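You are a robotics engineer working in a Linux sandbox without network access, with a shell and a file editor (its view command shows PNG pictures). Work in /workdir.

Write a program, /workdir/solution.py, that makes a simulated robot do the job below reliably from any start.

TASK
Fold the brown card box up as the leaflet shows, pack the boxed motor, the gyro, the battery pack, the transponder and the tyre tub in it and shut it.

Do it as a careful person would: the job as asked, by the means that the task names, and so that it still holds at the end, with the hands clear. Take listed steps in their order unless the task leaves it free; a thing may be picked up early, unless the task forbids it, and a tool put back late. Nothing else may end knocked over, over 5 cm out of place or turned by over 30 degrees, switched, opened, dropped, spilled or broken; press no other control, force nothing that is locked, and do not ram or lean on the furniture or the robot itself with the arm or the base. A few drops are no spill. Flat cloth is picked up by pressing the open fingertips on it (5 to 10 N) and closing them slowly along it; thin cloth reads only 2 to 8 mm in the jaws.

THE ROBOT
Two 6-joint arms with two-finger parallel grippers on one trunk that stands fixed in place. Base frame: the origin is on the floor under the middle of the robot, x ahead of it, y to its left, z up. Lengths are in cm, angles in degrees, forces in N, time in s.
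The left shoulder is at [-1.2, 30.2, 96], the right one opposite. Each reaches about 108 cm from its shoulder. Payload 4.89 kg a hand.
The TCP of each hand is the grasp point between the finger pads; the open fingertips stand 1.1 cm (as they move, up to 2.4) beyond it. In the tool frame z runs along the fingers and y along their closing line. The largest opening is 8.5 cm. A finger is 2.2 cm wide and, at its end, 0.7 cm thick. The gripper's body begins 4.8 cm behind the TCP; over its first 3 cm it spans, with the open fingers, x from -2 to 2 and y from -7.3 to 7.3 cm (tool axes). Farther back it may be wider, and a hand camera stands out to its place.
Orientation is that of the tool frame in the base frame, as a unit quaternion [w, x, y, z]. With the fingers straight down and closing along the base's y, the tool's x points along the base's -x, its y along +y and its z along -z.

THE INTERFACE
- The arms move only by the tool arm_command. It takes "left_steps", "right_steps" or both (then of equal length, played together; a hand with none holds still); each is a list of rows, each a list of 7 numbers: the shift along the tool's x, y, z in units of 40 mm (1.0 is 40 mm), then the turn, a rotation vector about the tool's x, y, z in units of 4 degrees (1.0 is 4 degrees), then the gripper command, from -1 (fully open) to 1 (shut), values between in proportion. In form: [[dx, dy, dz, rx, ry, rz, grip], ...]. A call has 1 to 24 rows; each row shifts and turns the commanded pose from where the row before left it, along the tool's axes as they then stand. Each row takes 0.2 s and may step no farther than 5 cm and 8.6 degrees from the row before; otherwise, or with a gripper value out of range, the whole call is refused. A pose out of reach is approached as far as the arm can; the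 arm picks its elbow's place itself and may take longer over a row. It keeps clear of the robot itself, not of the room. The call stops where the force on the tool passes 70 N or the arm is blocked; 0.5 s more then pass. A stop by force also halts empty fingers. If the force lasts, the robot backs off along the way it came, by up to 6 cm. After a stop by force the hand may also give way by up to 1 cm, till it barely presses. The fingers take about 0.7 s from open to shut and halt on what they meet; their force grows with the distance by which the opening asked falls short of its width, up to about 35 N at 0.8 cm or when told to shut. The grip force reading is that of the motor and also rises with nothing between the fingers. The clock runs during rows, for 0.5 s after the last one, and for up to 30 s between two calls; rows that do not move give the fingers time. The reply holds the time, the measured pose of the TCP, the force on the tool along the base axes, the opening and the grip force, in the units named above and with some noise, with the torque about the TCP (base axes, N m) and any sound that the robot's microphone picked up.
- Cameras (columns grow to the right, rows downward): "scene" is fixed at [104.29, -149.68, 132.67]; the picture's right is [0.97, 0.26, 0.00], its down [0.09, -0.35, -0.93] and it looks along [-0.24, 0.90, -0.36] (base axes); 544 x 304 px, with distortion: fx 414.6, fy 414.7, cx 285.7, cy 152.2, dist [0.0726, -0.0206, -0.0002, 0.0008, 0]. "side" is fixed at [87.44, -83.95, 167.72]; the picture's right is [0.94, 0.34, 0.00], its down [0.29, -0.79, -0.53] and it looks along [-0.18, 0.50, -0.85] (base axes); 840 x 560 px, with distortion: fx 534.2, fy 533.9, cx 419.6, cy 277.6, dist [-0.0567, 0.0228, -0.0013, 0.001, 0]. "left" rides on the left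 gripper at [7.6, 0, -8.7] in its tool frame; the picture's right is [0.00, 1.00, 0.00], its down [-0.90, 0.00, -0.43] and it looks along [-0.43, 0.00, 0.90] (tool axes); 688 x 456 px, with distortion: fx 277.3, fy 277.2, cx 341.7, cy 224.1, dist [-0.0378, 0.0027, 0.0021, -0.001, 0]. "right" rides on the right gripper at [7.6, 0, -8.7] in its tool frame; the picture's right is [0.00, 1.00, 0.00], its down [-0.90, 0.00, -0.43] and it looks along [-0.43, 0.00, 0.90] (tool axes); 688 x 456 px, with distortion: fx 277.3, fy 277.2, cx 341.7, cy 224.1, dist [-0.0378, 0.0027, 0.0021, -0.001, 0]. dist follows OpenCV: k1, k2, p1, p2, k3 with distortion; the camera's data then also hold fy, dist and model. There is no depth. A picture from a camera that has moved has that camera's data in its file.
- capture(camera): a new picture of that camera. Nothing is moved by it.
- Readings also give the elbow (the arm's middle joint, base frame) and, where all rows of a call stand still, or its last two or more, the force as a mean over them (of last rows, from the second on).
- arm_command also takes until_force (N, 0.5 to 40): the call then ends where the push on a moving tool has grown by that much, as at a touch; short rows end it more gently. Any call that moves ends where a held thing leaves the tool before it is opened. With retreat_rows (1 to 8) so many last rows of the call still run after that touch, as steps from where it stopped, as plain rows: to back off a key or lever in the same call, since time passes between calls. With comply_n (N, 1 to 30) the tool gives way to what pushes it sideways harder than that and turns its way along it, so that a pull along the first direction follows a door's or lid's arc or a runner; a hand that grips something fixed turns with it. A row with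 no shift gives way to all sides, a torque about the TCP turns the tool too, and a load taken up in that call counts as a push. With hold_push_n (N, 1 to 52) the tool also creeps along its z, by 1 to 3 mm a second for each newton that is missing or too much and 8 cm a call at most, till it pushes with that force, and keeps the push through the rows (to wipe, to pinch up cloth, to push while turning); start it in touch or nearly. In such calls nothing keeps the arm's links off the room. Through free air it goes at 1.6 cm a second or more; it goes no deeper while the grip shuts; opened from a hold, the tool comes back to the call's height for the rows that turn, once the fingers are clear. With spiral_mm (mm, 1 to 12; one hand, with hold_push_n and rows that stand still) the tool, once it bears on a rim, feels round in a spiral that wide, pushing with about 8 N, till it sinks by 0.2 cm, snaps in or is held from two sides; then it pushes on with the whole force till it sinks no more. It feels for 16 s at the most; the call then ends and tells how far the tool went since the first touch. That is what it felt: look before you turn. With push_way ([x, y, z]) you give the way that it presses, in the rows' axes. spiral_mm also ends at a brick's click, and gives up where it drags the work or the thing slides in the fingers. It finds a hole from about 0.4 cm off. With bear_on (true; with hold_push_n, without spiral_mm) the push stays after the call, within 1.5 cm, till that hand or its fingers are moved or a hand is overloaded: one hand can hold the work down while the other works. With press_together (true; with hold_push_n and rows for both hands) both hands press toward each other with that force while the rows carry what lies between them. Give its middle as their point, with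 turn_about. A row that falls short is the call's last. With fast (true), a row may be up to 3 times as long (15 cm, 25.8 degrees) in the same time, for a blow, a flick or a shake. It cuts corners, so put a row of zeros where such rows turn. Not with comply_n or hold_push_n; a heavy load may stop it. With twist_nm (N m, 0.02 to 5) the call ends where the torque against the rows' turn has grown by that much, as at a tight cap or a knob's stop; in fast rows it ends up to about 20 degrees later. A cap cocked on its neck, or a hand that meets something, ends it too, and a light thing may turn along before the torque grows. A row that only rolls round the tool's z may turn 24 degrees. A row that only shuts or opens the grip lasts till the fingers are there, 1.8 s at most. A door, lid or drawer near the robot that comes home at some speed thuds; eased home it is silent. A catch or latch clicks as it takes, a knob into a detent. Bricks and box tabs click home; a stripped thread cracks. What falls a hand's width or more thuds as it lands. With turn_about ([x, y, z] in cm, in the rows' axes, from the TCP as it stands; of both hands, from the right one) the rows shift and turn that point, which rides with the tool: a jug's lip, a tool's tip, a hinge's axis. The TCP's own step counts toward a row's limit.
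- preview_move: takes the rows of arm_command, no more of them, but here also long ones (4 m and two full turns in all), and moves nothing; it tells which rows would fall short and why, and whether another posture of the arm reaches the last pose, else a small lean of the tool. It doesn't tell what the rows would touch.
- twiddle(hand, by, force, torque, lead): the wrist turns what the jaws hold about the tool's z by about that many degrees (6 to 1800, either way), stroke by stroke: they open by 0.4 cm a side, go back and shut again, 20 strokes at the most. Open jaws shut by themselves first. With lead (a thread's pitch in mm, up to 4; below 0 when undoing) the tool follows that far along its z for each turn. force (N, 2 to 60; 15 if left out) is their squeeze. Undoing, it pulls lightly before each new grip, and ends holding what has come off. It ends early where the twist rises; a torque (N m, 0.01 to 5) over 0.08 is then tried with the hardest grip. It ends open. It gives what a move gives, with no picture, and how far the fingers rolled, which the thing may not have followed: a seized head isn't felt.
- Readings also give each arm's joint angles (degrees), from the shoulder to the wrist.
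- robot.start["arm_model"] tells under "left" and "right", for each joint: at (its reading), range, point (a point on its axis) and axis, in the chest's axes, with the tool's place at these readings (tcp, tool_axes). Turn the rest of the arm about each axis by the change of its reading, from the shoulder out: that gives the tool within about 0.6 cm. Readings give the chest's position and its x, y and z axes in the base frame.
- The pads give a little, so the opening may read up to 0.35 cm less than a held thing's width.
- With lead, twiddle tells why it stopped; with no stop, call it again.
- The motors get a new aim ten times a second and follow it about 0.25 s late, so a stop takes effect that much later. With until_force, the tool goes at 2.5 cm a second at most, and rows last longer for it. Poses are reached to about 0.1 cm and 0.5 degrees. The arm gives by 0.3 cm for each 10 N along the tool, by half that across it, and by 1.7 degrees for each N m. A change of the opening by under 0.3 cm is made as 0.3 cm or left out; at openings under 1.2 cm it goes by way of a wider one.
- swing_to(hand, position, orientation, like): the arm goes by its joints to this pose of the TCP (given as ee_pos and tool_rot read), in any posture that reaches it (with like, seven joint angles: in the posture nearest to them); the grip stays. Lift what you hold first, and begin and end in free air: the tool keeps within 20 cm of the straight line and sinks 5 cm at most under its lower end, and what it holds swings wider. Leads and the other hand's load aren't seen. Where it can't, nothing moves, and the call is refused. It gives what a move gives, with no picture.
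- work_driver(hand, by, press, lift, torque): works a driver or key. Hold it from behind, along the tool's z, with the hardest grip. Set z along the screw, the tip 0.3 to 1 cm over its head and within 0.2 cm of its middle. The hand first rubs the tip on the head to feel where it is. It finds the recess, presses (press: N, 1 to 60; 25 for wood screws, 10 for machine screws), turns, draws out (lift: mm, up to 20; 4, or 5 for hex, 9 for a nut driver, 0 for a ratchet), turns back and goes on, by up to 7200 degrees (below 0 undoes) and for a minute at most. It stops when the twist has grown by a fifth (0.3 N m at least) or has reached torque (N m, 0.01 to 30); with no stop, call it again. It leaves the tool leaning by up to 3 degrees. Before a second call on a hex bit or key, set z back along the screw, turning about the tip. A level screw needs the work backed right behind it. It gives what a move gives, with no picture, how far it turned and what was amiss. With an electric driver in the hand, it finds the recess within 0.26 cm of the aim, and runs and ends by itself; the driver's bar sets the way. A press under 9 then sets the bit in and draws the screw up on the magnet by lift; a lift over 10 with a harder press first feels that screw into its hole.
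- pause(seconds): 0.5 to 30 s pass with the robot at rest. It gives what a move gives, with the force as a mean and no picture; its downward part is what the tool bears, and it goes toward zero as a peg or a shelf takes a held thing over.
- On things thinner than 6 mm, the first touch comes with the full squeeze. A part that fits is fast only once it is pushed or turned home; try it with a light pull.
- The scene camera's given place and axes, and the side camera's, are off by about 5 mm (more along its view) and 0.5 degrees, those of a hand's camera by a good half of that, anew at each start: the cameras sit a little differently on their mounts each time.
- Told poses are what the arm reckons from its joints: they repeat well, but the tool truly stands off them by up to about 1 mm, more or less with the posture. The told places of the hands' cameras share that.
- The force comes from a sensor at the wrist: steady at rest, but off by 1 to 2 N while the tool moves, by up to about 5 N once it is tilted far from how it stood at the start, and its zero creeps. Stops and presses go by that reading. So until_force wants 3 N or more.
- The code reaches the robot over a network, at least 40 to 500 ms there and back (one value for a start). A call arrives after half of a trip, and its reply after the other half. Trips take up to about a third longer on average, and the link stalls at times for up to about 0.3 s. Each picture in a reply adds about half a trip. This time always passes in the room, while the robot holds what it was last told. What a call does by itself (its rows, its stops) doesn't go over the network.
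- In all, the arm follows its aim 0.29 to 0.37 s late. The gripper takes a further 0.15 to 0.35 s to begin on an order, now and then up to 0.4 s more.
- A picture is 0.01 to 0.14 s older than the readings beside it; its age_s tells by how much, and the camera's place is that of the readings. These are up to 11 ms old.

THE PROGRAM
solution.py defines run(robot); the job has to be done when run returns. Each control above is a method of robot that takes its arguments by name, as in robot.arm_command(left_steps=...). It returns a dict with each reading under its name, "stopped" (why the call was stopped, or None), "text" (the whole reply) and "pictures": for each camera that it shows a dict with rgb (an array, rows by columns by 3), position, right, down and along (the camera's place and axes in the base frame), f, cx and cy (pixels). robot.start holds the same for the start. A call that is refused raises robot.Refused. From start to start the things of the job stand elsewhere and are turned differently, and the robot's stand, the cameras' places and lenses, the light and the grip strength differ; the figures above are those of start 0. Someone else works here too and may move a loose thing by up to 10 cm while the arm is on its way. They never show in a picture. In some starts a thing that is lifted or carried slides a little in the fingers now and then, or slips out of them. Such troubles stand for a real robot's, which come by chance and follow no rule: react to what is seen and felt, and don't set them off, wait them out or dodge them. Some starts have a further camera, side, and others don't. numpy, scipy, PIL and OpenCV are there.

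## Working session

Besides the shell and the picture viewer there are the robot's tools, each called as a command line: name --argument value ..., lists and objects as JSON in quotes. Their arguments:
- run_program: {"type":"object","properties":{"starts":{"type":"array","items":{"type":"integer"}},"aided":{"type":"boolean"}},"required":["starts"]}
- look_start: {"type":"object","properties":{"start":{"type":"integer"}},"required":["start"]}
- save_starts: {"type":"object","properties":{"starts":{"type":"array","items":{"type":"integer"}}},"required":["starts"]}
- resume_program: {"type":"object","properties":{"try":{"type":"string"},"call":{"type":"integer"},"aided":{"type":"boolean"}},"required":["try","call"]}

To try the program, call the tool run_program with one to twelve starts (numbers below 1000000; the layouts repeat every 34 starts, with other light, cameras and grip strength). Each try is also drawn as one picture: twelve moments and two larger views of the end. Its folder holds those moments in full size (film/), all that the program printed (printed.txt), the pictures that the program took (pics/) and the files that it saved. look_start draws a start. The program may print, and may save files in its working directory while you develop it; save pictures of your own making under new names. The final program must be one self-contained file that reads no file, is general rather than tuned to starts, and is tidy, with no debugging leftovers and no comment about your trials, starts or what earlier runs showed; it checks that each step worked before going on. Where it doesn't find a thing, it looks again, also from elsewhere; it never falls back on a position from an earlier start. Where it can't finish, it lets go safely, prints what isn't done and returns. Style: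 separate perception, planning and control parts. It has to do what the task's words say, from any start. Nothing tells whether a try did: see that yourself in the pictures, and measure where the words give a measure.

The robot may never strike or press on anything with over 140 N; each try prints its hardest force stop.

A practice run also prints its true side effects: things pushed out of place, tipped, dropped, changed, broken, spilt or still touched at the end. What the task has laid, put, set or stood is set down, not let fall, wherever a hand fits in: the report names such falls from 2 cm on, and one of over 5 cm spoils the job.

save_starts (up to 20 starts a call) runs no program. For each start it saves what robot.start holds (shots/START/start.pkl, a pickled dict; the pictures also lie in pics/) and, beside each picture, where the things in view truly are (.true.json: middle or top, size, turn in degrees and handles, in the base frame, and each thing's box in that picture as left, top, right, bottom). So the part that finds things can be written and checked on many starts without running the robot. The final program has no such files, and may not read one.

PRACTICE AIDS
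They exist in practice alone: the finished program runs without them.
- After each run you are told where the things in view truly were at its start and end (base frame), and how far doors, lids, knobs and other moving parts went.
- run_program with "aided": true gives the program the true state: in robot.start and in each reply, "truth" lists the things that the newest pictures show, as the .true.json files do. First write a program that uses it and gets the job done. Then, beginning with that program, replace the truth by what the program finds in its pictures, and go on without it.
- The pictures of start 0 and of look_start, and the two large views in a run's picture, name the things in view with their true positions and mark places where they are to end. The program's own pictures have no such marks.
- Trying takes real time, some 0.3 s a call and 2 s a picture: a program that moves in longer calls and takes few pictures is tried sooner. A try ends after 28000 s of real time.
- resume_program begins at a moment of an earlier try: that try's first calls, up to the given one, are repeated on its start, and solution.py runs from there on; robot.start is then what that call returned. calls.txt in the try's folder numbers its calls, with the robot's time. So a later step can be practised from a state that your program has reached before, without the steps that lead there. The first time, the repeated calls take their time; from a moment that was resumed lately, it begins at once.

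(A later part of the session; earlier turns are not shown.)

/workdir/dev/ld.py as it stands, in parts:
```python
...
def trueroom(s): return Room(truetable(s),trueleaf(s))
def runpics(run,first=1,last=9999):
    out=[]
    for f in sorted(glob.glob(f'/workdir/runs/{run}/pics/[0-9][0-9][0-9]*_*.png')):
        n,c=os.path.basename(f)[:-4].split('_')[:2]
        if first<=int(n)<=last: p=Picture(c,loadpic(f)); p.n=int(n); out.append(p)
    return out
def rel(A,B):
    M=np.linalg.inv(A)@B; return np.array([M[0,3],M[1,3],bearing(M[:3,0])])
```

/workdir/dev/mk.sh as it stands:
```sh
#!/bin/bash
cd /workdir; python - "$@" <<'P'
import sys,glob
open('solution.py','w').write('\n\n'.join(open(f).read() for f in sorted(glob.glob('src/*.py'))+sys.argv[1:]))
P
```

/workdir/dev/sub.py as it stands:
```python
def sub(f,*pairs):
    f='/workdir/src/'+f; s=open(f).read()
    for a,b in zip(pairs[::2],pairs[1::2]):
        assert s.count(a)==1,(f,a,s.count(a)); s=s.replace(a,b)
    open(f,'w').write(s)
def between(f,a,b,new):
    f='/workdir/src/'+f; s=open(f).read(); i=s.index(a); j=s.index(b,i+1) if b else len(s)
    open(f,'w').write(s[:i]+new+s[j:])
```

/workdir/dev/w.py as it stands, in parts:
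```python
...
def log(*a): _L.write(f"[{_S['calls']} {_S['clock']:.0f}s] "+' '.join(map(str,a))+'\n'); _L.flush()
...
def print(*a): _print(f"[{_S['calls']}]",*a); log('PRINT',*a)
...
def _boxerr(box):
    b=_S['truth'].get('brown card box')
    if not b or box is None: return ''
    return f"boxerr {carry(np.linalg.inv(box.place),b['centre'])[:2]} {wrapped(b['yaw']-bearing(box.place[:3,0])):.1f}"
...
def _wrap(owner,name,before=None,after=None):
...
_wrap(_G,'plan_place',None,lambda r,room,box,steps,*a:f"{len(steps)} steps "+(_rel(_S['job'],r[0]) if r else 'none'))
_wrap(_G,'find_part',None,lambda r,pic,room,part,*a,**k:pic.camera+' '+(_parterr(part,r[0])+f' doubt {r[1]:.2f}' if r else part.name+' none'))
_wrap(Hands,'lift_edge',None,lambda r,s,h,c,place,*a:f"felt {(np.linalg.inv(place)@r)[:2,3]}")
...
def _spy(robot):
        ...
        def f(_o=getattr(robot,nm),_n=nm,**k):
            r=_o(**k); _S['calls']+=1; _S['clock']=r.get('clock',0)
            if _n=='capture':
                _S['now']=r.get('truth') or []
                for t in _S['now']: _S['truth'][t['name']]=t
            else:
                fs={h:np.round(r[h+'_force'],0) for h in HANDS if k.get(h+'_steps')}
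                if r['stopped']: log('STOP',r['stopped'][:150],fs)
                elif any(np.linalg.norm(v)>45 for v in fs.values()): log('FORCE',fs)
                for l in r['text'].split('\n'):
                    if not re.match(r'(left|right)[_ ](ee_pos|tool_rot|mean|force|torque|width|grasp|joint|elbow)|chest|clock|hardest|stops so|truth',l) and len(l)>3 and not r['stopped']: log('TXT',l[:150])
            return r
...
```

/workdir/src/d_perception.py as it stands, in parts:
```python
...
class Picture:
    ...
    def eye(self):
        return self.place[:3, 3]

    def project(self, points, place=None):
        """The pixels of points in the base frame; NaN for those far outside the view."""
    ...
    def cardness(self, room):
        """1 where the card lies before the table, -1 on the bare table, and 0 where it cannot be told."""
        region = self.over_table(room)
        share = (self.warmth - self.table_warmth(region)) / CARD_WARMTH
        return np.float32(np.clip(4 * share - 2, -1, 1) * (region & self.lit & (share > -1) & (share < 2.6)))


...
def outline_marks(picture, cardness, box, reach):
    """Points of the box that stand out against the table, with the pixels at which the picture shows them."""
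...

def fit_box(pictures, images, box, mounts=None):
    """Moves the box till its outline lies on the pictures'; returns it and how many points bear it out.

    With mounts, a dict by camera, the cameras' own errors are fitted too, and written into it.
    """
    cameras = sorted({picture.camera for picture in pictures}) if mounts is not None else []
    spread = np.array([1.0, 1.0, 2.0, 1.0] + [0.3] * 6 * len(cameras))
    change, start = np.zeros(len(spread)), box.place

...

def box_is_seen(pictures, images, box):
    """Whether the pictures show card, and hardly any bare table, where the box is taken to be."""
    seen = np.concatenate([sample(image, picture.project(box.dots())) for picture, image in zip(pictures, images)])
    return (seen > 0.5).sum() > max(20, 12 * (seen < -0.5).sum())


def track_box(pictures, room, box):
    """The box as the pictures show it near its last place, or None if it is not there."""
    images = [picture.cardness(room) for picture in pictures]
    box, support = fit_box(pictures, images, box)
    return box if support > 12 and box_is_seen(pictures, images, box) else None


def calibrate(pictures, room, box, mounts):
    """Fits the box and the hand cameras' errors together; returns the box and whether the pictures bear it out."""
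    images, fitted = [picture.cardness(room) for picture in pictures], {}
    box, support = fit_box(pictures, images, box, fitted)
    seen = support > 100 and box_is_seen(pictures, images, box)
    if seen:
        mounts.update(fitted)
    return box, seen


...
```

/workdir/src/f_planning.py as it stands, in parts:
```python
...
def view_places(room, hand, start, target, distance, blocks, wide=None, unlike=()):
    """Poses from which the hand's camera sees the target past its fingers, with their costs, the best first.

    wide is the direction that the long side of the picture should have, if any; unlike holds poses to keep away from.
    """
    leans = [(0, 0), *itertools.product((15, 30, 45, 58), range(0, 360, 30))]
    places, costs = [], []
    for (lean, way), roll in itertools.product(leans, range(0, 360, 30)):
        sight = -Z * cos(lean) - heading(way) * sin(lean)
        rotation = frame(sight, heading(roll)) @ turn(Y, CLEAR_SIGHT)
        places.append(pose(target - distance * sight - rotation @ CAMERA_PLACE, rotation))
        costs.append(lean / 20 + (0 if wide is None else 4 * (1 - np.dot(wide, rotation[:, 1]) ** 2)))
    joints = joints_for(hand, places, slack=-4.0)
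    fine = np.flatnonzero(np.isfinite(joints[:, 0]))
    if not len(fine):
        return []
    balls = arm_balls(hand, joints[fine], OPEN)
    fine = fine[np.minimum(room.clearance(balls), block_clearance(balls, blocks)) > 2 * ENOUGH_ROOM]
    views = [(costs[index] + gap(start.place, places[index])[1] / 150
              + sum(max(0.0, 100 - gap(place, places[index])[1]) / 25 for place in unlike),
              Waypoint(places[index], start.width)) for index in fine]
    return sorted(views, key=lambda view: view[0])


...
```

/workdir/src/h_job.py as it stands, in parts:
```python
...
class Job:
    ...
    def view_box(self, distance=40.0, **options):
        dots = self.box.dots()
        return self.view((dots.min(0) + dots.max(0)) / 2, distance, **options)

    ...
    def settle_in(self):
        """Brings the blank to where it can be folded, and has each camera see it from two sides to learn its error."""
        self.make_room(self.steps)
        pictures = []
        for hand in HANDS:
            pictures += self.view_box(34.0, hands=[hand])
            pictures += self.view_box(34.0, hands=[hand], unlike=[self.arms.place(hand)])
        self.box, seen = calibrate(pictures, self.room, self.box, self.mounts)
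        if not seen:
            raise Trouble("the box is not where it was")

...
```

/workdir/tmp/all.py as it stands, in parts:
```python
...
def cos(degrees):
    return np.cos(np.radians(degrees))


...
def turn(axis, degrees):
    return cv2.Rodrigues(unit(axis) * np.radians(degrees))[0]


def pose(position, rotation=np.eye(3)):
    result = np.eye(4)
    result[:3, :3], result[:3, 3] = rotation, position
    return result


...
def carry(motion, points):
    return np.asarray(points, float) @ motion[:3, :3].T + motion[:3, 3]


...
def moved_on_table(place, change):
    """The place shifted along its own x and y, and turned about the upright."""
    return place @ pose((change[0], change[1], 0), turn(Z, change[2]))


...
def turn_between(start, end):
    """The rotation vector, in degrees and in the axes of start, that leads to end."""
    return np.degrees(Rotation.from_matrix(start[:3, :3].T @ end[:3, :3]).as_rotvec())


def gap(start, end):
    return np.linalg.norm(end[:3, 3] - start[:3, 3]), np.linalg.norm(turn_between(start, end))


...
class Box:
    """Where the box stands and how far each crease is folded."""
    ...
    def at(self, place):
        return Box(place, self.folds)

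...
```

```bash
cd /workdir; cut -c1-220 runs/042_start0/log.txt | grep -v "none" | head -90; ls runs/042_start0/pics | grep png | tr '\n' ' '; cat tmp/fake1.txt
```

```text
[6 0s] find_part -> left boxed motor err [-0.17 -0.4 ] -0 doubt 0.37 cpu0
[6 0s] find_part -> left gyro err [-0.01 -0.45] -0 doubt 0.42 cpu0
[6 0s] find_part -> right gyro err [-0.5  -0.58] -0 doubt 0.74 cpu0
[6 0s] find_part -> left battery pack err [-0.28 -0.56] -2 doubt 0.55 cpu0
[6 0s] find_part -> right battery pack err [-0.32 -0.6 ] -5 doubt 0.58 cpu0
[6 0s] find_part -> left transponder err [-0.    0.31] 3 doubt 0.41 cpu0
[6 0s] find_part -> right transponder err [0.23 0.25] 1 doubt 0.47 cpu0
[6 0s] find_part -> left tyre tub err [0.17 0.19] 70 doubt 0.27 cpu0
[6 0s] find_part -> right tyre tub err [-0.08  0.23] -39 doubt 0.42 cpu0
[6 0s] survey -> boxerr [-0.16 -0.14] -0.3 at (59.8,17.8,86) boxed motor err [-0.17 -0.4 ] -0; gyro err [-0.01 -0.45] -0; battery pack err [-0.28 -0.56] -2; transponder err [-0.    0.31] 3; tyre tub err [0.17 0.19] 70 cp
[6 0s] plan_place -> 14 steps (50.0,12.0,86) cpu18
[6 0s] move_part ======== tyre tub left lean 0 h5.0 (17.9,9.5,143) > (9.0,5.0,143) {}
[8 0s] find_part -> left tyre tub err [0.15 0.05] -10 doubt 0.11 cpu0
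[10 51s] grip -> left 0.0 got 4.35 cpu0
[14 60s] STOP stopped in row 9 (left hand): the force on the tool changed by as much as was asked; the commanded pose now lies on the row's line, as far along as th {'left': array([0., 0., 1.])}
[15 62s] grip -> left 5.3 got 5.41 cpu0
[17 0s] find_part -> left tyre tub err [0.13 0.06] 31 doubt 0.11 cpu0
[17 0s] move_part -> tyre tub err [0.21 0.06] 71 cpu0
[17 0s] slide right from (59.8,17.8,86)
[19 0s] track -> right boxerr [-0.07  0.21] -0.1 cpu0
[23 76s] press -> right True want 15.0 got 13.9 cpu0
[25 80s] STOP stopped in row 3 (right hand): the held thing left the tool; the commanded pose is now the measured one {'right': array([ 0.,  0., -0.])}
[28 0s] slide -> (51.5,13.0,86)boxerr [-0.12 -0.04] -0.3 cpu1
[28 0s] slide right from (51.5,13.0,86)
[30 0s] track -> right boxerr [0.05 0.01] -0.4 cpu0
[34 94s] press -> right True want 15.0 got 13.5 cpu0
[38 0s] slide -> (50.2,12.3,86)boxerr [-0.19  0.07] -0.9 cpu1
[50 0s] settle_in -> boxerr [0.67 0.07] 6.9 cpu22
[50 0s] take_up ======== fold the left side up
[53 0s] track -> left boxerr [ 0.21 -1.01] 6.1 cpu0
[58 152s] press -> left True want 30.0 got 27.9 cpu0
[61 0s] track TROUBLE the box is not where it was
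[61 0s] take_up TROUBLE the box is not where it was
[61 0s] PRINT Mishap: the box is not where it was.
[70 0s] find_part -> left boxed motor err [7.29 5.41] 7 doubt 0.40 cpu0
[70 0s] find_part -> left gyro err [4.67 5.14] 8 doubt 0.41 cpu0
[70 0s] find_part -> right gyro err [-1.09  0.95] 8 doubt 0.73 cpu0
[70 0s] find_part -> left battery pack err [6.74 4.05] 5 doubt 0.57 cpu0
[70 0s] find_part -> right battery pack err [1.38 0.09] 3 doubt 0.54 cpu0
[70 0s] find_part -> left transponder err [-0.89 -1.78] 11 doubt 0.41 cpu0
[70 0s] find_part -> right transponder err [-5.44 -6.54] 9 doubt 0.41 cpu0
[70 0s] find_part -> left tyre tub err [ 0.36 -2.89] 86 doubt 0.29 cpu0
[70 0s] find_part -> right tyre tub err [-4.57 -7.42] -9 doubt 0.45 cpu0
[70 0s] survey -> boxerr [ 3.54 -1.13] 6.8 at (48.4,8.8,78) boxed motor err [7.29 5.41] 7; gyro err [4.67 5.14] 8; battery pack err [1.38 0.09] 3; transponder err [-0.89 -1.78] 11; tyre tub err [ 0.36 -2.89] 86 cpu2
[70 0s] take_up ======== fold the left side up
[72 0s] track TROUBLE the box is not where it was
[72 0s] take_up TROUBLE the box is not where it was
[72 0s] PRINT Mishap: the box is not where it was.
[77 0s] find_part -> left boxed motor err [7.31 5.46] 7 doubt 0.39 cpu0
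[77 0s] find_part -> left gyro err [4.65 5.15] 8 doubt 0.43 cpu0
[77 0s] find_part -> right gyro err [-1.07  0.97] 8 doubt 0.72 cpu0
[77 0s] find_part -> left battery pack err [6.76 4.02] 6 doubt 0.52 cpu0
[77 0s] find_part -> right battery pack err [1.42 0.09] 3 doubt 0.53 cpu0
[77 0s] find_part -> left transponder err [-0.9 -1.8] 10 doubt 0.41 cpu0
[77 0s] find_part -> right transponder err [-5.34 -6.53] 9 doubt 0.46 cpu0
[77 0s] find_part -> left tyre tub err [ 0.36 -2.89] -15 doubt 0.28 cpu0
[77 0s] find_part -> right tyre tub err [-4.44 -7.46] 11 doubt 0.41 cpu0
[77 0s] survey -> boxerr [ 3.53 -1.14] 6.8 at (48.4,8.8,78) boxed motor err [7.31 5.46] 7; gyro err [4.65 5.15] 8; battery pack err [6.76 4.02] 6; transponder err [-0.9 -1.8] 10; tyre tub err [ 0.36 -2.89] -15 cpu3
[77 0s] take_up ======== fold the left side up
[79 0s] track TROUBLE the box is not where it was
[79 0s] take_up TROUBLE the box is not where it was
[79 0s] PRINT Mishap: the box is not where it was.
[84 0s] find_part -> left boxed motor err [7.22 5.45] 8 doubt 0.38 cpu0
[84 0s] find_part -> left gyro err [4.57 5.18] 8 doubt 0.43 cpu0
[84 0s] find_part -> right gyro err [-1.14  0.89] 8 doubt 0.73 cpu0
[84 0s] find_part -> left battery pack err [6.67 4.07] 6 doubt 0.57 cpu0
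[84 0s] find_part -> right battery pack err [1.32 0.08] 3 doubt 0.59 cpu0
[84 0s] find_part -> left transponder err [-0.95 -1.77] 10 doubt 0.40 cpu0
[84 0s] find_part -> right transponder err [-5.4  -6.61] 8 doubt 0.42 cpu0
[84 0s] find_part -> left tyre tub err [ 0.26 -2.87] 86 doubt 0.28 cpu0
[84 0s] find_part -> right tyre tub err [-4.55 -7.48] -29 doubt 0.43 cpu0
[84 0s] survey -> boxerr [ 3.49 -1.09] 6.8 at (48.5,8.9,78) boxed motor err [7.22 5.45] 8; gyro err [4.57 5.18] 8; battery pack err [6.67 4.07] 6; transponder err [-0.95 -1.77] 10; tyre tub err [ 0.26 -2.87] 86 cpu2
[84 0s] take_up ======== fold the left side up
[86 0s] track TROUBLE the box is not where it was
[86 0s] take_up TROUBLE the box is not where it was
[86 0s] PRINT Mishap: the box is not where it was.
[91 0s] find_part -> left boxed motor err [7.28 5.5 ] 7 doubt 0.40 cpu0
[91 0s] find_part -> left gyro err [4.65 5.19] 8 doubt 0.43 cpu0
[91 0s] find_part -> right gyro err [-1.13  0.96] 8 doubt 0.73 cpu0
[91 0s] find_part -> left battery pack err [6.71 4.07] 6 doubt 0.57 cpu0
[91 0s] find_part -> right battery pack err [1.31 0.09] 4 doubt 0.56 cpu0
[91 0s] find_part -> left transponder err [-0.91 -1.76] 11 doubt 0.41 cpu0
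[91 0s] find_part -> right transponder err [-5.48 -6.52] 8 doubt 0.42 cpu0
[91 0s] find_part -> left tyre tub err [ 0.32 -2.84] 81 doubt 0.26 cpu0
[91 0s] find_part -> right tyre tub err [-4.58 -7.4 ] -28 doubt 0.44 cpu0
[97 0s] survey -> boxerr [ 3.58 -1.09] 6.6 at (48.5,8.8,78) boxed motor err [7.28 5.5 ] 7; gyro err [4.65 5.19] 8; battery pack err [1.31 0.09] 4; transponder err [-0.91 -1.76] 11; tyre tub err [ 0.32 -2.84] 81 cpu7
[97 0s] take_up ======== fold the left side up
[99 0s] track TROUBLE the box is not where it was
[99 0s] take_up TROUBLE the box is not where it was
[99 0s] PRINT Mishap: the box is not where it was.
000_left.png 000_right.png 000_scene.png 000_side.png 004_left.png 008_right.png 011_left.png 023_left.png 026_right.png 037_right.png 040_right.png 050_right.png 054_left.png 058_left.png 063_right.png 066_right.png 070_left.png 080_right.png 086_left.png 091_right.png 093_left.png 097_left.png 099_right.png 102_left.png 105_left.png 107_right.png 110_left.png 113_left.png 115_right.png 118_right.png 120_left.png 122_right.png 125_left.png 1 cal4 traL0h5>11,21 Sr49,11,13 Sr47,9,11 cal4 r3 r4 r4 r4 r0 l0 r3 r3 r4 r3 l4 l4 l2 boxR15h8 gyrR0h8 traR0h13 batR44h5>79,9 batR0h8 tyrR0h13 l3 OK | sim 856 calls 274 pics 68 cpu 30
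2 cal4 traL0h5>5,21 tyrL0h5>5,5 Sr49,14,-0 Sr47,13,-1 cal4 r3 r4 r4 r4 r0 r3 r3 r3 r4 r3 l4 l3 l2 boxR0h8 batR30h8 traR0h13 gyrR15h8 tyrR0h13 l3 OK | sim 857 calls 278 pics 68 cpu 41
3 cal4 tyrL0h5>5,13 Sr49,12,12 Sr47,11,10 cal4 r3 r4 r4 r4 r0 l0 r4 r4 r4 r3 l4 l4 l2 traL0h13 boxR0h8 batR44h5>71,17 batR0h8 gyrR44h5>75,13 gyrR0h8 tyrR0h13 l3 OK | sim 894 calls 288 pics 70 cpu 31
4 cal4 tyrR0h5>9,19 Sl47,10,9 Sl45,8,9 Sl44,8,9 cal4 r3 l4 l4 l4 r0 l0 l3 l3 l4 r3 r4 r4 r3 boxL15h8 traR0h8 gyrL30h8 [Mishap: no hand can take the battery pack.] [Mishap: no hand can take the battery pack.] [Mishap: no hand can take the battery pack.] [Mishap: no hand can take the battery pack.] [Mishap: no hand can take the battery pack.] [Stopped: no success in 5 tries. Not done: pack the battery pack; pack the tyre tub; shut t] | sim 716 calls 240 pics 67 cpu 31
5 cal4 traL0h5>7,21 tyrL0h5>15,31 Sr49,13,4 Sr47,12,2 cal4 r3 r4 r4 r4 r0 l0 r3 r3 r4 r3 l4 l4 l2 batR15h8 boxR0h8 traR0h13 gyrR44h8 tyrR0h13 l3 OK | sim 849 calls 275 pics 68 cpu 38
6 cal4 tyrL0h5>5,5 Sr51,13,2 Sr50,12,2 cal4 r3 r4 r4 r4 r2 r3 r3 r3 r4 r3 l4 l4 l2 boxR15h8 traR0h13 gyrR30h8 [Mishap: no hand can take the battery pack.] [Mishap: no hand can take the battery pack.] [Mishap: no hand can take the battery pack.] [Mishap: no hand can take the battery pack.] [Mishap: no hand can take the battery pack.] [Stopped: no success in 5 tries. Not done: pack the battery pack; pack the tyre tub; shut t] | sim 724 calls 235 pics 65 cpu 32
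7 cal4 tyrL0h5>11,25 Sr52,14,-4 Sr51,13,-4 cal4 r3 r4 r4 r4 r2 r3 r3 r3 r4 l3 l4 l4 l2 gyrR0h8 traR0h13 boxR30h8 [Mishap: no hand can take the battery pack.] [Mishap: no hand can take the battery pack.] [Mishap: no hand can take the battery pack.] [Mishap: no hand can take the battery pack.] [Mishap: no hand can take the battery pack.] [Stopped: no success in 5 tries. Not done: pack the battery pack; pack the tyre tub; shut t] | sim 697 calls 228 pics 64 cpu 30
```

```bash
cd /workdir && python - <<'E'
import cv2,numpy as np
ims=[cv2.imread(f'runs/042_start0/pics/{n}.png') for n in ('054_left','058_left','063_right','066_right','070_left','080_right')]
ims=[cv2.resize(i,None,fx=.7,fy=.7) for i in ims]
cv2.imwrite('tmp/m.png',np.vstack([np.hstack(ims[:3]),np.hstack(ims[3:])]))
E
cat dev/vis.py; head -c 600 runs/042_start0/calls.txt; ls runs/042_start0
```

```text
import numpy as np, cv2, json, pickle, glob
def loadpic(path):
    p=json.load(open(path.replace('.png','.json'))); p['rgb']=cv2.imread(path)[:,:,::-1].copy()
    return p
def KR(p):
    K=np.array([[p['f'],0,p['cx']],[0,p.get('fy',p['f']),p['cy']],[0,0,1.]])
    R=np.array([p['right'],p['down'],p['along']],float)
    return K,R,np.array(p['position'],float),np.array(p.get('dist',[0]*5),float)
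def proj(p,P):
    K,R,c,d=KR(p); Q=(np.asarray(P,float).reshape(-1,3)-c)@R.T
    z=np.maximum(Q[:,2],1e-3); x=Q[:,0]/z; y=Q[:,1]/z; r2=x*x+y*y
    k=1+d[0]*r2+d[1]*r2*r2
    xd=x*k+2*d[2]*x*y+d[3]*(r2+2*x*x); yd=y*k+d[2]*(r2+2*y*y)+2*d[3]*x*y
    uv=np.c_[K[0,0]*xd+K[0,2],K[1,1]*yd+K[1,2]]; uv[(r2>3)|(Q[:,2]<1)]=-1e4
    return uv
def back(p,uv,z):
    K,R,c,d=KR(p); n=cv2.undistortPoints(np.asarray(uv,float).reshape(-1,1,2),K,d).reshape(-1,2)
    r=np.c_[n,np.ones(len(n))]@R
    return c+r*((z-c[2])/r[:,2])[:,None]
def ortho(p,o,ex,ey,xr,yr,s,z):
    xs=np.arange(xr[0],xr[1],1/s); ys=np.arange(yr[1],yr[0],-1/s)
    X,Y=np.meshgrid(xs,ys)
    P=np.array([o[0],o[1],z])+X.reshape(-1,1)*np.array([ex[0],ex[1],0])+Y.reshape(-1,1)*np.array([ey[0],ey[1],0])
    uv=proj(p,P).reshape(*X.shape,2).astype(np.float32)
    return cv2.remap(p['rgb'],uv[...,0],uv[...,1],cv2.INTER_CUBIC)
def truth(s):
    th={}
    for f in glob.glob(f'/workdir/shots/{s}/pics/*.true.json'):
        for t in json.load(open(f))['things']: th[t['name']]=t
    return th
1 6.3 s arm_command
2 8.3 s arm_command
3 8.3 s capture
4 14.1 s arm_command
5 16.2 s arm_command
6 16.3 s capture
7 43.4 s arm_command
8 43.5 s capture
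9 48.5 s arm_command
10 50.8 s arm_command
11 53.8 s arm_command
12 55.1 s arm_command
13 57.9 s arm_command
14 60.3 s arm_command
15 62.3 s arm_command
16 64.6 s arm_command
17 64.7 s capture
18 68.9 s arm_command
19 69.0 s capture
20 71.1 s arm_command
21 72.4 s arm_command
22 74.3 s arm_command
23 75.9 s arm_command
24 78.8 s arm_command
25 79.9 s arm_command
26 81.0 s arm_command
27 83.8 s arm_command
28 83.8 s capture
29 86.6 s arm_commancalls.txt
film
film.png
log.txt
pics
printed.txt
solution.py
```

View /workdir/tmp/m.png

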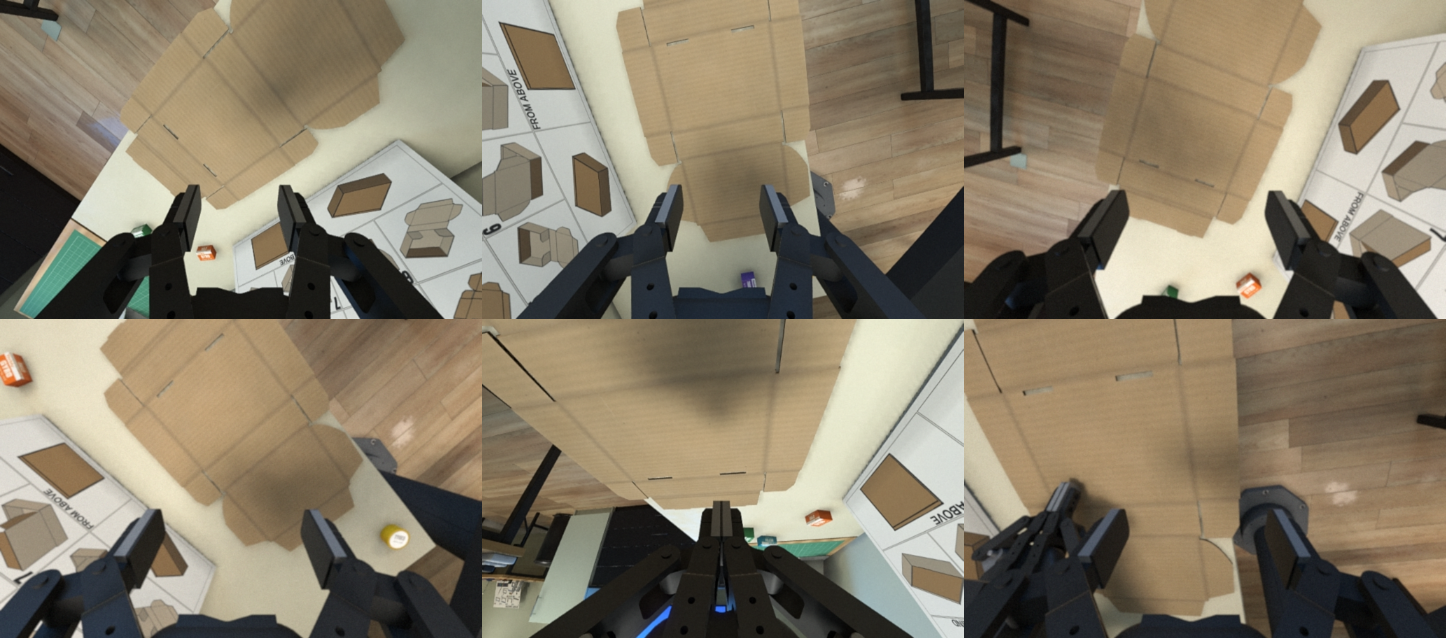

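```bash
cd /workdir && cat > tmp/p1.py <<'E'
exec(open('/workdir/dev/sub.py').read())
between('d_perception.py','def fit_box','def box_is_seen','''def fit_box(pictures, images, box, doubt=1.0, mounts=None):
    """Moves the box, whose place has this doubt, till its outline lies on the pictures'.

    Returns it and how many points bear it out. With mounts, a dict by camera, the cameras' own errors are
    fitted too, and written into it.
    """
    cameras = sorted({picture.camera for picture in pictures}) if mounts is not None else []
    spread = np.array([doubt, doubt, 2 * doubt, 0.7] + [0.3] * 6 * len(cameras))
    change, start = np.zeros(len(spread)), box.place

    def mounts_after(change):
        return {camera: pose(error[:3], Rotation.from_rotvec(error[3:], degrees=True).as_matrix())
                for camera, error in zip(cameras, change[4:].reshape(-1, 6))}

    def misses(change):
        place, errors = moved_on_table(start, change), mounts_after(change)
        for picture, (points, found, normals) in zip(pictures, marks):
            pixels = picture.project(carry(place, points), picture.told @ errors[picture.camera] if cameras else None)
            yield np.nan_to_num(((pixels - found) * normals).sum(1) + change[3]) / (1 + 0.7 * points[:, 2])

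    def misfit(change, scale):
        return np.concatenate([change / spread, *(
            np.sign(miss) * scale * np.sqrt(np.log1p((miss / scale) ** 2) / (3 + len(miss) / 15)) for miss in misses(change))])

    for reach in (24, 12, 5, 3):
        marks = [outline_marks(picture, image, box, reach) for picture, image in zip(pictures, images)]
        change = least_squares(misfit, change, args=(reach / 3,)).x
        box = box.at(moved_on_table(start, change))
        if cameras:
            mounts.update(mounts_after(change))
            for picture in pictures:
                picture.place = picture.told @ mounts[picture.camera]
    return box, sum(int((np.abs(miss) < 1.5).sum()) for miss in misses(change))


''')
sub('d_perception.py','box, support = fit_box(pictures, images, box)','box, support = fit_box(pictures, images, box, 0.3)',
'fit_box(pictures, images, box, fitted)','fit_box(pictures, images, box, mounts=fitted)')
sub('../dev/w.py',"_S['clock']=r.get('clock',0)","_S['clock']=r.get('clock',_S['clock'])")
E
python tmp/p1.py; cat > tmp/t1.py <<'E'
exec(open('/workdir/dev/ld.py').read())
P={p.n:p for p in runpics('042_start0',0)}
room=trueroom(0); true=pose([69.5,-30.8,74],turn(Z,40))
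def show(t,b): print(t,rel(b.place,true) if b else None)
b=Box(moved_on_table(true,(.2,-.1,.9)),{}); mounts={}
b,seen=calibrate([P[n] for n in(54,58,63,66)],room,b,mounts); show('cal',b); print(seen,{c:(M[:3,3],turn_between(np.eye(4),M)) for c,M in mounts.items()})
for n in (70,80,86,91,93,97):
    P[n].place=P[n].told@mounts[P[n].camera]
    show(n,track_box([P[n]],room,b)); print('   ',fit_box([P[n]],[P[n].cardness(room)],b,.3)[1]); show('  moved',track_box([P[n]],room,b.at(moved_on_table(b.place,(.7,.7,1)))))
E
python tmp/t1.py; cat tmp/fake1.txt | tail -n +8 | sed 's/\(\[Mishap: no hand can take the [a-z ]*.\] \)\+/[NOHAND] /'
```

```text
cal [ 0.02 -0.01 -0.1 ]
True {'left': (array([ 0.01,  0.  , -0.6 ]), array([0.28, 0.03, 0.15])), 'right': (array([ 0.22, -0.19,  0.41]), array([-0.08,  0.19, -0.07]))}
70 [ 0.11  0.17 -0.11]
    91
  moved [ 0.09 -0.33 -0.5 ]
80 [-0.35  0.09  0.02]
    81
  moved [-0.5  -0.17 -0.64]
86 [ 0.34 -0.02 -0.23]
    178
  moved [ 0.11 -0.14 -0.78]
91 [-0.44 -0.15 -0.21]
    182
  moved [-0.54 -0.23 -0.52]
93 [0.31 0.29 0.12]
    73
  moved [ 0.33  0.11 -0.19]
97 [ 0.36 -0.01 -0.23]
    179
  moved [ 0.13 -0.13 -0.8 ]
8 cal4 tyrL0h5>11,5 Sr52,13,-6 Sr50,12,-8 cal4 r3 r4 r4 r4 r2 r3 r3 r3 r4 l3 l4 l4 l0 boxR0h8 gyrR15h8 traR0h13 batR30h5>77,21 batR0h8 tyrR0h13 l3 OK | sim 811 calls 265 pics 67 cpu 37
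```

```bash
cd /workdir && cat > tmp/p1.py <<'E'
exec(open('/workdir/dev/sub.py').read())
sub('f_planning.py','''              + sum(max(0.0, 100 - gap(place, places[index])[1]) / 25 for place in unlike),''',
'''              + sum(max(0.0, 100 - gap(place, places[index])[1]) / 25
                    + 15 * max(0.0, place[:3, 2] @ places[index][:3, 2] - cos(45)) for place in unlike),''')
sub('h_job.py','''            pictures += self.view_box(34.0, hands=[hand])
            pictures += self.view_box(34.0, hands=[hand], unlike''','''            pictures += self.view_box(38.0, hands=[hand])
            pictures += self.view_box(27.0, hands=[hand], unlike''')
sub('../dev/w.py',"_wrap(_G,'find_part',None,","_wrap(_G,'calibrate',None,lambda r,p,room,box,mo:f\"n{len(p)} {r[1]} \"+_boxerr(r[0])+str({c:(M[:3,3],turn_between(np.eye(4),M)) for c,M in mo.items()}))\n_wrap(_G,'find_part',None,")
E
python tmp/p1.py; dev/mk.sh dev/w.py
```

```text
(no output)
```

run_program --starts '[0]' --aided true

```text
start 0: the program ran to its end; ended at 806 s after 319 calls; force stops 0; side effects: none; picture: runs/043_start0/film.png
truly, at the start (base frame, cm): brown card box middle [80.3, -33.7, 74.1], turned 41.0 degrees; boxed motor middle [106.7, -54.8, 75.2], turned 19.0 degrees; brown card box inside top [80.2, -33.6, 74.3], turned 41.0 degrees; gyro middle [102.7, -35.6, 75.0], turned 107.0 degrees; battery pack middle [97.3, -52.7, 75.2], turned 117.0 degrees; transponder middle [43.2, 2.0, 75.0], turned 131.0 degrees; tyre tub middle [45.0, -9.5, 75.1], turned 168.0 degrees; brown card box lid flap middle [61.7, -12.1, 74.1], turned to 0.0 degrees (shut 90.0, open 0.0); brown card box lid middle [67.6, -19.0, 74.1], turned to 0.0 degrees (shut 90.0,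 open 0.0); brown card box right lid wing middle [75.9, -11.5, 74.1], turned to 0.0 degrees (shut 90.0, open 0.0); brown card box left lid wing middle [59.0, -26.0, 74.1], turned to 0.0 degrees (shut 90.0, open 0.0); card box leaflet middle [89.8, -9.1, 88.5], turned -45.0 degrees; brown card box back wall middle [73.8, -26.1, 74.1], turned to -0.0 degrees (shut 90.0, open 0.0); brown card box left back ear middle [64.6, -34.1, 74.1], turned to 0.0 degrees (shut 90.0, open 0.0); brown card box right back ear middle [83.1, -18.2, 74.1], turned to 0.0 degrees (shut 90.0, open 0.0); brown card box left side middle [71.0, -41.7, 74.1], turned to 0.0 degrees (shut 90.0, open 0.0)
truly, at the end (base frame, cm): brown card box middle [72.5, -33.9, 74.1], turned 40.0 degrees; boxed motor middle [106.7, -54.8, 75.2], turned 19.0 degrees; brown card box inside top [72.4, -33.7, 74.3], turned 40.0 degrees; gyro middle [102.7, -35.6, 75.0], turned 107.0 degrees; battery pack middle [97.3, -52.7, 75.2], turned 117.0 degrees; transponder middle [43.2, 2.0, 75.0], turned 131.0 degrees; tyre tub middle [35.4, -6.7, 75.1], turned 175.0 degrees; brown card box inner wall middle [78.5, -40.9, 80.2], turned to 68.0 degrees (shut 90.0, open 0.0); brown card box left back ear middle [62.1, -33.1, 77.3], turned to 85.2 degrees (shut 90.0, open 0.0); brown card box left side middle [64.7, -40.5, 76.7], turned to 77.4 degrees (shut 90.0, open 0.0); brown card box left front ear middle [71.7, -44.2, 77.3], turned to 85.4 degrees (shut 90.0, open 0.0); brown card box right back ear middle [73.5, -23.4, 77.3], turned to 84.0 degrees (shut 90.0, open 0.0); brown card box wall top middle [79.7, -42.3, 78.2], turned to 23.6 degrees (shut 90.0, open 0.0); brown card box back wall middle [66.1, -26.3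, 74.6], turned to 9.7 degrees (shut 90.0, open 0.0); brown card box front wall middle [78.5, -40.9, 76.0], turned to 46.6 degrees (shut 90.0, open 0.0); brown card box right front ear middle [82.9, -34.6, 77.3], turned to 85.2 degrees (shut 90.0, open 0.0)
truly, parts that move: brown card box lid flap turns from 90 (shut) to 0 (open) degrees: 0 at the start, 0 to 0 on the way, -0 at the end; brown card box lid turns from 90 (shut) to 0 (open) degrees: 0 at the start, -0.2 to 0.1 on the way, -0.2 at the end; brown card box right lid wing turns from 90 (shut) to 0 (open) degrees: 0 at the start, 0 to 0.1 on the way, 0.1 at the end; brown card box left lid wing turns from 90 (shut) to 0 (open) degrees: 0 at the start, 0 to 0.1 on the way, 0.1 at the end; brown card box back wall turns from 90 (shut) to 0 (open) degrees: -0 at the start, -0 to 37.5 on the way, 9.7 at the end; brown card box left back ear turns from 90 (shut) to 0 (open) degrees: 0 at the start, -18.2 to 135 on the way, 85.2 at the end; brown card box right back ear turns from 90 (shut) to 0 (open) degrees: 0 at the start, -10.3 to 131.3 on the way, 84 at the end; brown card box left side turns from 90 (shut) to 0 (open) degrees: 0 at the start, 0 to 91.3 on the way, 77.4 at the end
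[209] Mishap: the front stands at 38 degrees.
[245] Mishap: the front wall did not close up.
[267] Mishap: cannot find the box.
[284] Mishap: cannot find the box.
[299] Mishap: the box is not where it was.
[319] Mishap: cannot find the box.
[319] Stopped: no success in 5 tries. Not done: roll the front wall over the ears; fold the left wing up; fold the right wing up; fold the flap up; raise the lid; pack the boxed motor; pack the gyro; pack the battery pack; pack the transponder; pack the tyre tub; shut the box.
```

```bash
cd /workdir; cat > dev/lg.sh <<'E'
#!/bin/bash
# dev/lg.sh run [from] [to]
awk -v a=${2:-0} -v b=${3:-99999} '{n=substr($1,2)+0; if (substr($1,1,1)!="[" || (n>=a && n<=b)) print}' /workdir/runs/$1/log.txt | grep -v "find_part\|press -> .* True" | sed 's/ cpu[0-2]$//; s/stopped in //; s/the commanded pose.*{/{/; s/array//g; s/'"'"'//g' | cut -c1-${W:-230}
E
chmod +x dev/lg.sh; dev/lg.sh 043_start0 28 260
```

```text
[29 88s] track -> right boxerr [ 0.06 -0.17] -0.5
[35 99s] STOP row 3 (right hand): the held thing left the tool; {right: ([-0.,  0., -0.])}
[38 103s] slide -> (50.4,12.3,85)boxerr [-0.1  -0.12] -0.3
[50 133s] calibrate -> n4 True boxerr [0.18 0.02] -0.1{left: (([ 0.07, -0.34, -0.62]), ([0.05, 0.04, 0.11])), right: (([ 0.28, -0.17,  0.28]), ([-0.09, -0.04, -0.18]))}
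[50 133s] settle_in -> boxerr [0.18 0.02] -0.1 cpu25
[50 133s] take_up ======== fold the left side up
[53 143s] track -> left boxerr [0.22 0.12] -0.2
[61 161s] track -> right boxerr [-0.56 -0.05] -0.1
[63 164s] take_up -> right rolled False hold [5.65 4.62 2.95] lean 32
[70 179s] lift_edge -> felt [-0.37  0.  ]
[74 195s] fold_angle -> left 76.0 n1 truth {back wall: 0, right side: 0, right back ear: 0, left side: 77, left back ear: -18, left front ear: -18, front wall: 0, right front ear: 0, lid: 0}
[74 195s] take_up ======== fold the right side up
[81 217s] track -> left boxerr [0.26 0.03] -0.0
[89 235s] track -> right boxerr [-0.15 -0.13] -0.3
[91 239s] take_up -> right rolled True hold [-4.14  4.99  2.8 ] lean 45
[99 255s] lift_edge -> felt [-0.16  0.  ]
[103 271s] fold_angle -> right 78.0 n1 truth {back wall: 0, left side: 77, left back ear: -18, right side: 76, right back ear: -10, right front ear: -10, lid: 0, front wall: 0, left lid wing: 0}
[103 271s] take_up ======== turn the left front ear in
[105 275s] track -> right boxerr [-0.37  0.09] 0.0
[107 278s] take_up -> right rolled False hold [-4.46  4.93  2.8 ] lean 45
[112 296s] fold_angle -> left front ear 28.0 n1 truth {back wall: 0, left side: 77, left front ear: 86, left back ear: -18, front wall: 0, lid: 0, right side: 76, wall top: 0, right back ear: -10}
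[116 303s] fold_angle -> left front ear 82.0 n2 truth {left front ear: 86, left side: 77, front wall: 0, wall top: 0, inner wall: 0, right back ear: -10, left back ear: -18, right lid wing: 0, right front ear: -10}
[116 303s] take_up ======== turn the right front ear in
[119 311s] track -> left boxerr [0.4  0.03] -0.0
[126 325s] track -> right boxerr [-0.02  0.04] -0.3
[128 329s] take_up -> right rolled True hold [-5.38  4.15  2.84] lean 18
[133 346s] fold_angle -> right front ear 84.0 n1 truth {left side: 77, left back ear: -18, right front ear: 85, back wall: 0, right side: 76, left front ear: 86, front wall: 0, wall top: 0, lid: 0}
[133 346s] take_up ======== turn the left back ear in
[140 367s] track -> left boxerr [0.2 0.1] -0.5
[147 380s] track -> right boxerr [-0.16  0.04] -0.0
[149 383s] take_up -> right rolled False hold [5.38 4.15 2.84] lean 18
[154 401s] fold_angle -> left back ear 88.0 n1 truth {right side: 76, right back ear: -10, back wall: 0, left back ear: 86, left side: 78, right front ear: 85, front wall: 0, left front ear: 85, lid: 0}
[154 401s] take_up ======== turn the right back ear in
[160 417s] track -> left boxerr [ 0.19 -0.15] -0.3
[167 430s] track -> right boxerr [-0.03 -0.32] -0.6
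[169 434s] take_up -> right rolled False hold [-1.12  4.15  2.95] lean 32
[174 452s] fold_angle -> right back ear 90.0 n1 truth {back wall: 0, left back ear: 86, right back ear: 85, left side: 78, right side: 76, left front ear: 85, front wall: 0, right front ear: 85, lid: 0}
[174 452s] take_up ======== crease the top of the front wall
[176 454s] track -> right boxerr [-0.24 -0.25] -0.2
[178 458s] take_up -> right rolled False hold [-1.32  3.98  2.95] lean 32
[185 473s] lift_edge -> felt [ 0.  -0.1]
[189 490s] fold_angle -> top 74.0 n1 truth {back wall: 0, left back ear: 86, right back ear: 85, inner wall: 3, left side: 77, right side: 76, wall top: 74, left front ear: 86, front wall: 1}
[189 490s] take_up ======== lift the front wall
[191 491s] track -> right boxerr [-0.31 -0.17] 0.9
[193 495s] take_up -> right rolled False hold [-1.58  4.18  2.95] lean 32
[200 510s] lift_edge -> felt [ 0.   -0.13]
[202 512s] fold_angle -> front 38.0 n1 truth {back wall: 0, left back ear: 86, inner wall: 0, right back ear: 85, wall top: 74, left side: 77, front wall: 20, right front ear: 85, left front ear: 86}
[207 524s] fold_angle -> front 38.0 n2 truth {left back ear: 86, left side: 77, back wall: 0, right back ear: 85, left front ear: 86, lid: 0, left lid wing: 0, right side: 76, inner wall: 0}
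[209 527s] PRINT Mishap: the front stands at 38 degrees.
[213 535s] survey -> boxerr [-0.3  -0.55] -0.2 at (50.3,12.7,85) boxed motor err [ 0.52 -0.6 ] 1; gyro err [ 0.32 -0.63] 1; battery pack err [-0.37 -0.57] -4; transponder err [ 0.04 -0.63] 2; tyre tub err [ 0.23 -0.66] 44
[213 535s] take_up ======== lift the front wall
[215 542s] track -> left boxerr [ 0.06 -0.33] -0.2
[222 555s] track -> right boxerr [-0.23 -0.2 ] -0.1
[224 559s] take_up -> right rolled False hold [5.   1.29 2.95] lean 32
[226 561s] fold_angle -> front 26.0 n1 truth {right side: 76, right back ear: 85, inner wall: 3, right front ear: 85, back wall: 0, wall top: 74, front wall: 15, left front ear: 86, left back ear: 86}
[226 561s] take_up ======== roll the front wall over the ears
[230 570s] track -> left boxerr [ 0.25 -0.08] -0.3
[237 582s] track -> right boxerr [-0.38 -0.45] -0.3
[239 585s] take_up -> right rolled False hold [0.   5.22 2.52] lean 45
[244 609s] grip -> right 3.0 got 4.54
[245 611s] PRINT Mishap: the front wall did not close up.
[246 614s] grip -> right 6.0 got 6.02
```

```bash
cd /workdir && ls runs/043_start0/pics | grep png | tr '\n' ' '; grep -c . runs/043_start0/calls.txt; grep capture runs/043_start0/calls.txt | awk '{printf "%s ",$1}'; python -c "
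import json;print(json.load(open('/workdir/runs/043_start0/pics/004_left.json')))"; ls runs/043_start0/pics | grep -c true; cat tmp/fake1.txt | tail -n +9 | sed 's/\(\[Mishap: no hand can take the [a-z ]*.\] \)\+/[NOHAND] /; s/ [rl][0-9]//g'
```

```text
000_left.png 000_right.png 000_scene.png 000_side.png 004_left.png 008_right.png 011_left.png 023_left.png 026_right.png 036_right.png 039_right.png 050_right.png 054_left.png 058_left.png 063_right.png 066_right.png 070_left.png 080_right.png 096_right.png 105_left.png 114_right.png 130_right.png 132_right.png 141_right.png 145_left.png 149_left.png 157_right.png 165_right.png 173_left.png 180_right.png 188_right.png 195_left.png 202_right.png 210_right.png 212_right.png 227_right.png 229_right.png 240_right.png 246_right.png 248_right.png 250_right.png 252_right.png 254_left.png 262_right.png 266_right.png 270_left.png 278_right.png 293_left.png 295_right.png 297_right.png 302_right.png 305_right.png 308_right.png 310_right.png 312_right.png 314_right.png 317_right.png 320_right.png 323_right.png 326_right.png 328_right.png 330_right.png 333_right.png 335_right.png 338_right.png 341_right.png 344_left.png 350_right.png 352_right.png 354_right.png 357_right.png 360_right.png 363_right.png 366_right.png 319
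3 6 8 17 19 27 29 38 41 44 48 50 53 61 74 81 89 103 105 112 116 119 126 133 140 147 154 160 167 174 176 189 191 202 207 209 211 213 215 222 226 230 237 251 253 255 259 262 265 267 269 271 273 276 279 282 284 286 288 290 293 296 299 304 306 308 311 314 317 319 {'position': [58.59, -6.02, 126.03], 'right': [0.8675, -0.4974, 0.0003], 'down': [-0.4829, -0.8421, 0.2401], 'along': [-0.1192, -0.2084, -0.9707], 'f': 277.3, 'cx': 341.7, 'cy': 224.1, 'fy': 277.2, 'dist': [-0.0378, 0.0027, 0.0021, -0.001, 0], 'model': 'radial', 'age_s': 0.026}
0
9 cal4 tyrL0h5>11,19 Sr49,11,14 Sr47,9,12 cal4 gyrR0h8 traL0h13 batR30h8 boxR44h5>71,17 boxR0h8 tyrR0h13 OK | sim 880 calls 280 pics 68 cpu 26
10 cal4 traL0h5>7,17 Sr51,13,4 Sr50,12,4 cal4 boxR15h8 batR0h8 gyrR30h8 traR0h13 tyrR0h13 OK | sim 818 calls 266 pics 66 cpu 28
11 cal4 tyrR0h5>7,15 Sl46,10,10 Sl45,8,9 cal4 traR0h13 boxL30h8 batL15h5>75,21 batL0h8 [NOHAND] [Stopped: no success in 5 tries. Not done: pack the gyro; pack the tyre tub; shut the box.] | sim 724 calls 242 pics 67 cpu 34
12 cal4 tyrL0h5>9,9 Sr52,14,-8 Sr50,12,-8 cal4 gyrR0h8 batR30h8 traR0h13 boxR15h5>79,19 boxR0h8 tyrR0h13 OK | sim 843 calls 274 pics 68 cpu 45
13 cal4 traL0h5>13,23 Sr52,13,5 Sr50,12,4 cal4 batR0h8 boxR15h8 traR0h13 [NOHAND] [Stopped: no success in 5 tries. Not done: pack the gyro; pack the tyre tub; shut the box.] | sim 722 calls 236 pics 65 cpu 27
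14 cal4 traL0h5>5,29 tyrL0h5>15,35 Sr46,13,-10 Sr43,12,-10 Sl42,12,-10 cal4 traL0h13 gyrR15h8 boxR0h8 batR15h5>75,23 batR0h8 tyrL0h13 OK | sim 905 calls 295 pics 72 cpu 29
15 cal4 tyrL0h5>15,25 Sr52,14,2 Sr51,13,2 cal4 boxR0h8 batR15h8 gyrR15h8 traR0h13 tyrR0h13 OK | sim 846 calls 271 pics 66 cpu 26
16 cal4 traL0h5>9,7 tyrL0h5>17,31 Sr51,12,-9 Sr50,11,-9 cal4 batR0h8 gyrR30h8 boxR30h8 traR0h13 tyrR0h13 OK | sim 809 calls 264 pics 67 cpu 25
17 cal4 traL0h5>5,29 tyrL0h5>5,5 Sr46,13,-12 Sr43,12,-12 cal4 gyrR0h8 traL0h13 batR15h8 boxR15h8 tyrL0h13 OK | sim 864 calls 281 pics 68 cpu 32
18 cal4 batR0h13>19,39 Sr51,13,4 traL0h5>7,37 Sr50,12,2 cal4 gyrR0h8 boxR15h8 batR0h13 traR0h13 tyrR0h13 OK | sim 874 calls 280 pics 68 cpu 25
19 cal4 traL0h5>15,27 tyrL0h5>5,5 Sr51,13,3 Sr50,12,1 cal4 gyrR15h8 boxR15h8 traR0h13 batR0h8 tyrR0h13 OK | sim 885 calls 283 pics 68 cpu 25
20 cal4 traL0h5>5,21 tyrL0h5>19,31 Sr36,10,-180 Sr32,8,-180 Sr30,8,-180 cal4 traL0h8 gyrR30h13 batR44h13 [NOHAND] [Stopped: no success in 5 tries. Not done: pack the boxed motor; pack the tyre tub; shut th] | sim 794 calls 261 pics 70 cpu 23
21 cal4 traL0h5>11,25 Sr52,14,-6 Sr51,12,-6 cal4 gyrR30h8 batR15h8 traR0h13 boxR44h5>85,13 boxR0h8 tyrR0h13 OK | sim 821 calls 268 pics 67 cpu 34
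22 cal4 traL0h5>7,23 Sr48,13,0 Sr46,12,0 cal4 gyrR0h8 batR15h8 traR0h13 boxR44h5>75,23 boxR0h8 tyrR0h13 OK | sim 847 calls 273 pics 67 cpu 33
23 cal4 tyrL0h5>15,27 Sr50,13,10 Sr49,12,10 cal4 gyrR0h8 boxR0h8 traR0h8 batR30h5>79,15 batR0h8 tyrR0h13 OK | sim 816 calls 268 pics 68 cpu 27
24 cal4 Sr51,14,5 Sr50,13,4 cal4 batR0h8 traR0h13 [Mishap: the right arm has no free way.] traR0h13 gyrR30h5>81,17 gyrR0h8 [NOHAND] [Stopped: no success in 5 tries. Not done: pack the boxed motor; pack the tyre tub; shut th] | sim 751 calls 241 pics 67 cpu 28
25 cal4 traL0h5>17,31 Sr33,9,-178 Sr31,8,-178 cal4 traL0h8 gyrR30h13 batR30h13 boxR15h13 tyrL0h8 OK | sim 861 calls 279 pics 67 cpu 19
26 cal4 Sl49,10,9 Sl48,8,9 cal4 Sl44,9,14 boxL30h8 traR30h8 [NOHAND] [Stopped: no success in 5 tries. Not done: pack the gyro; pack the battery pack; pack the t] | sim 673 calls 220 pics 62 cpu 45
27 cal4 tyrL0h5>13,29 Sr52,13,-6 Sr50,12,-8 cal4 gyrR0h8 boxR30h8 batR30h8 traR0h13 tyrR0h13 OK | sim 831 calls 264 pics 65 cpu 32
28 cal4 traR0h5>9,19 tyrR0h5>13,29 Sl47,9,3 Sl45,7,5 Sl44,6,5 cal4 Sl42,14,15 traR15h13 batL30h8 boxL30h8 [NOHAND] [Stopped: no success in 5 tries. Not done: pack the gyro; pack the tyre tub; shut the box.] | sim 780 calls 260 pics 71 cpu 33
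29 cal4 traL0h5>19,35 tyrL0h5>5,5 Sr49,13,-1 Sr47,12,-2 cal4 traL0h13 boxR15h8 gyrR30h8 [NOHAND] [Stopped: no success in 5 tries. Not done: pack the battery pack; pack the tyre tub; shut t] | sim 735 calls 238 pics 66 cpu 31
30 cal4 traL0h5>5,5 tyrL0h5>15,35 Sr47,13,-11 Sr43,12,-11 Sl42,12,-11 cal4 traL0h13 batR15h8 boxR0h8 gyrR44h8 tyrL0h13 OK | sim 866 calls 285 pics 70 cpu 31
31 cal4 Sr51,14,-5 Sr50,12,-4 cal4 boxR0h8 traR0h13 batR15h5>85,13 batR0h8 [NOHAND] [Stopped: no success in 5 tries. Not done: pack the gyro; pack the tyre tub; shut the box.] | sim 697 calls 226 pics 64 cpu 30
32 cal4 tyrR0h5>19,39 Sr53,13,-0 Sr51,12,2 cal4 boxR0h8 traR0h13 gyrR15h5>79,19 gyrR0h8 batR44h5>81,17 batR0h8 tyrR0h13 OK | sim 924 calls 294 pics 70 cpu 39
```

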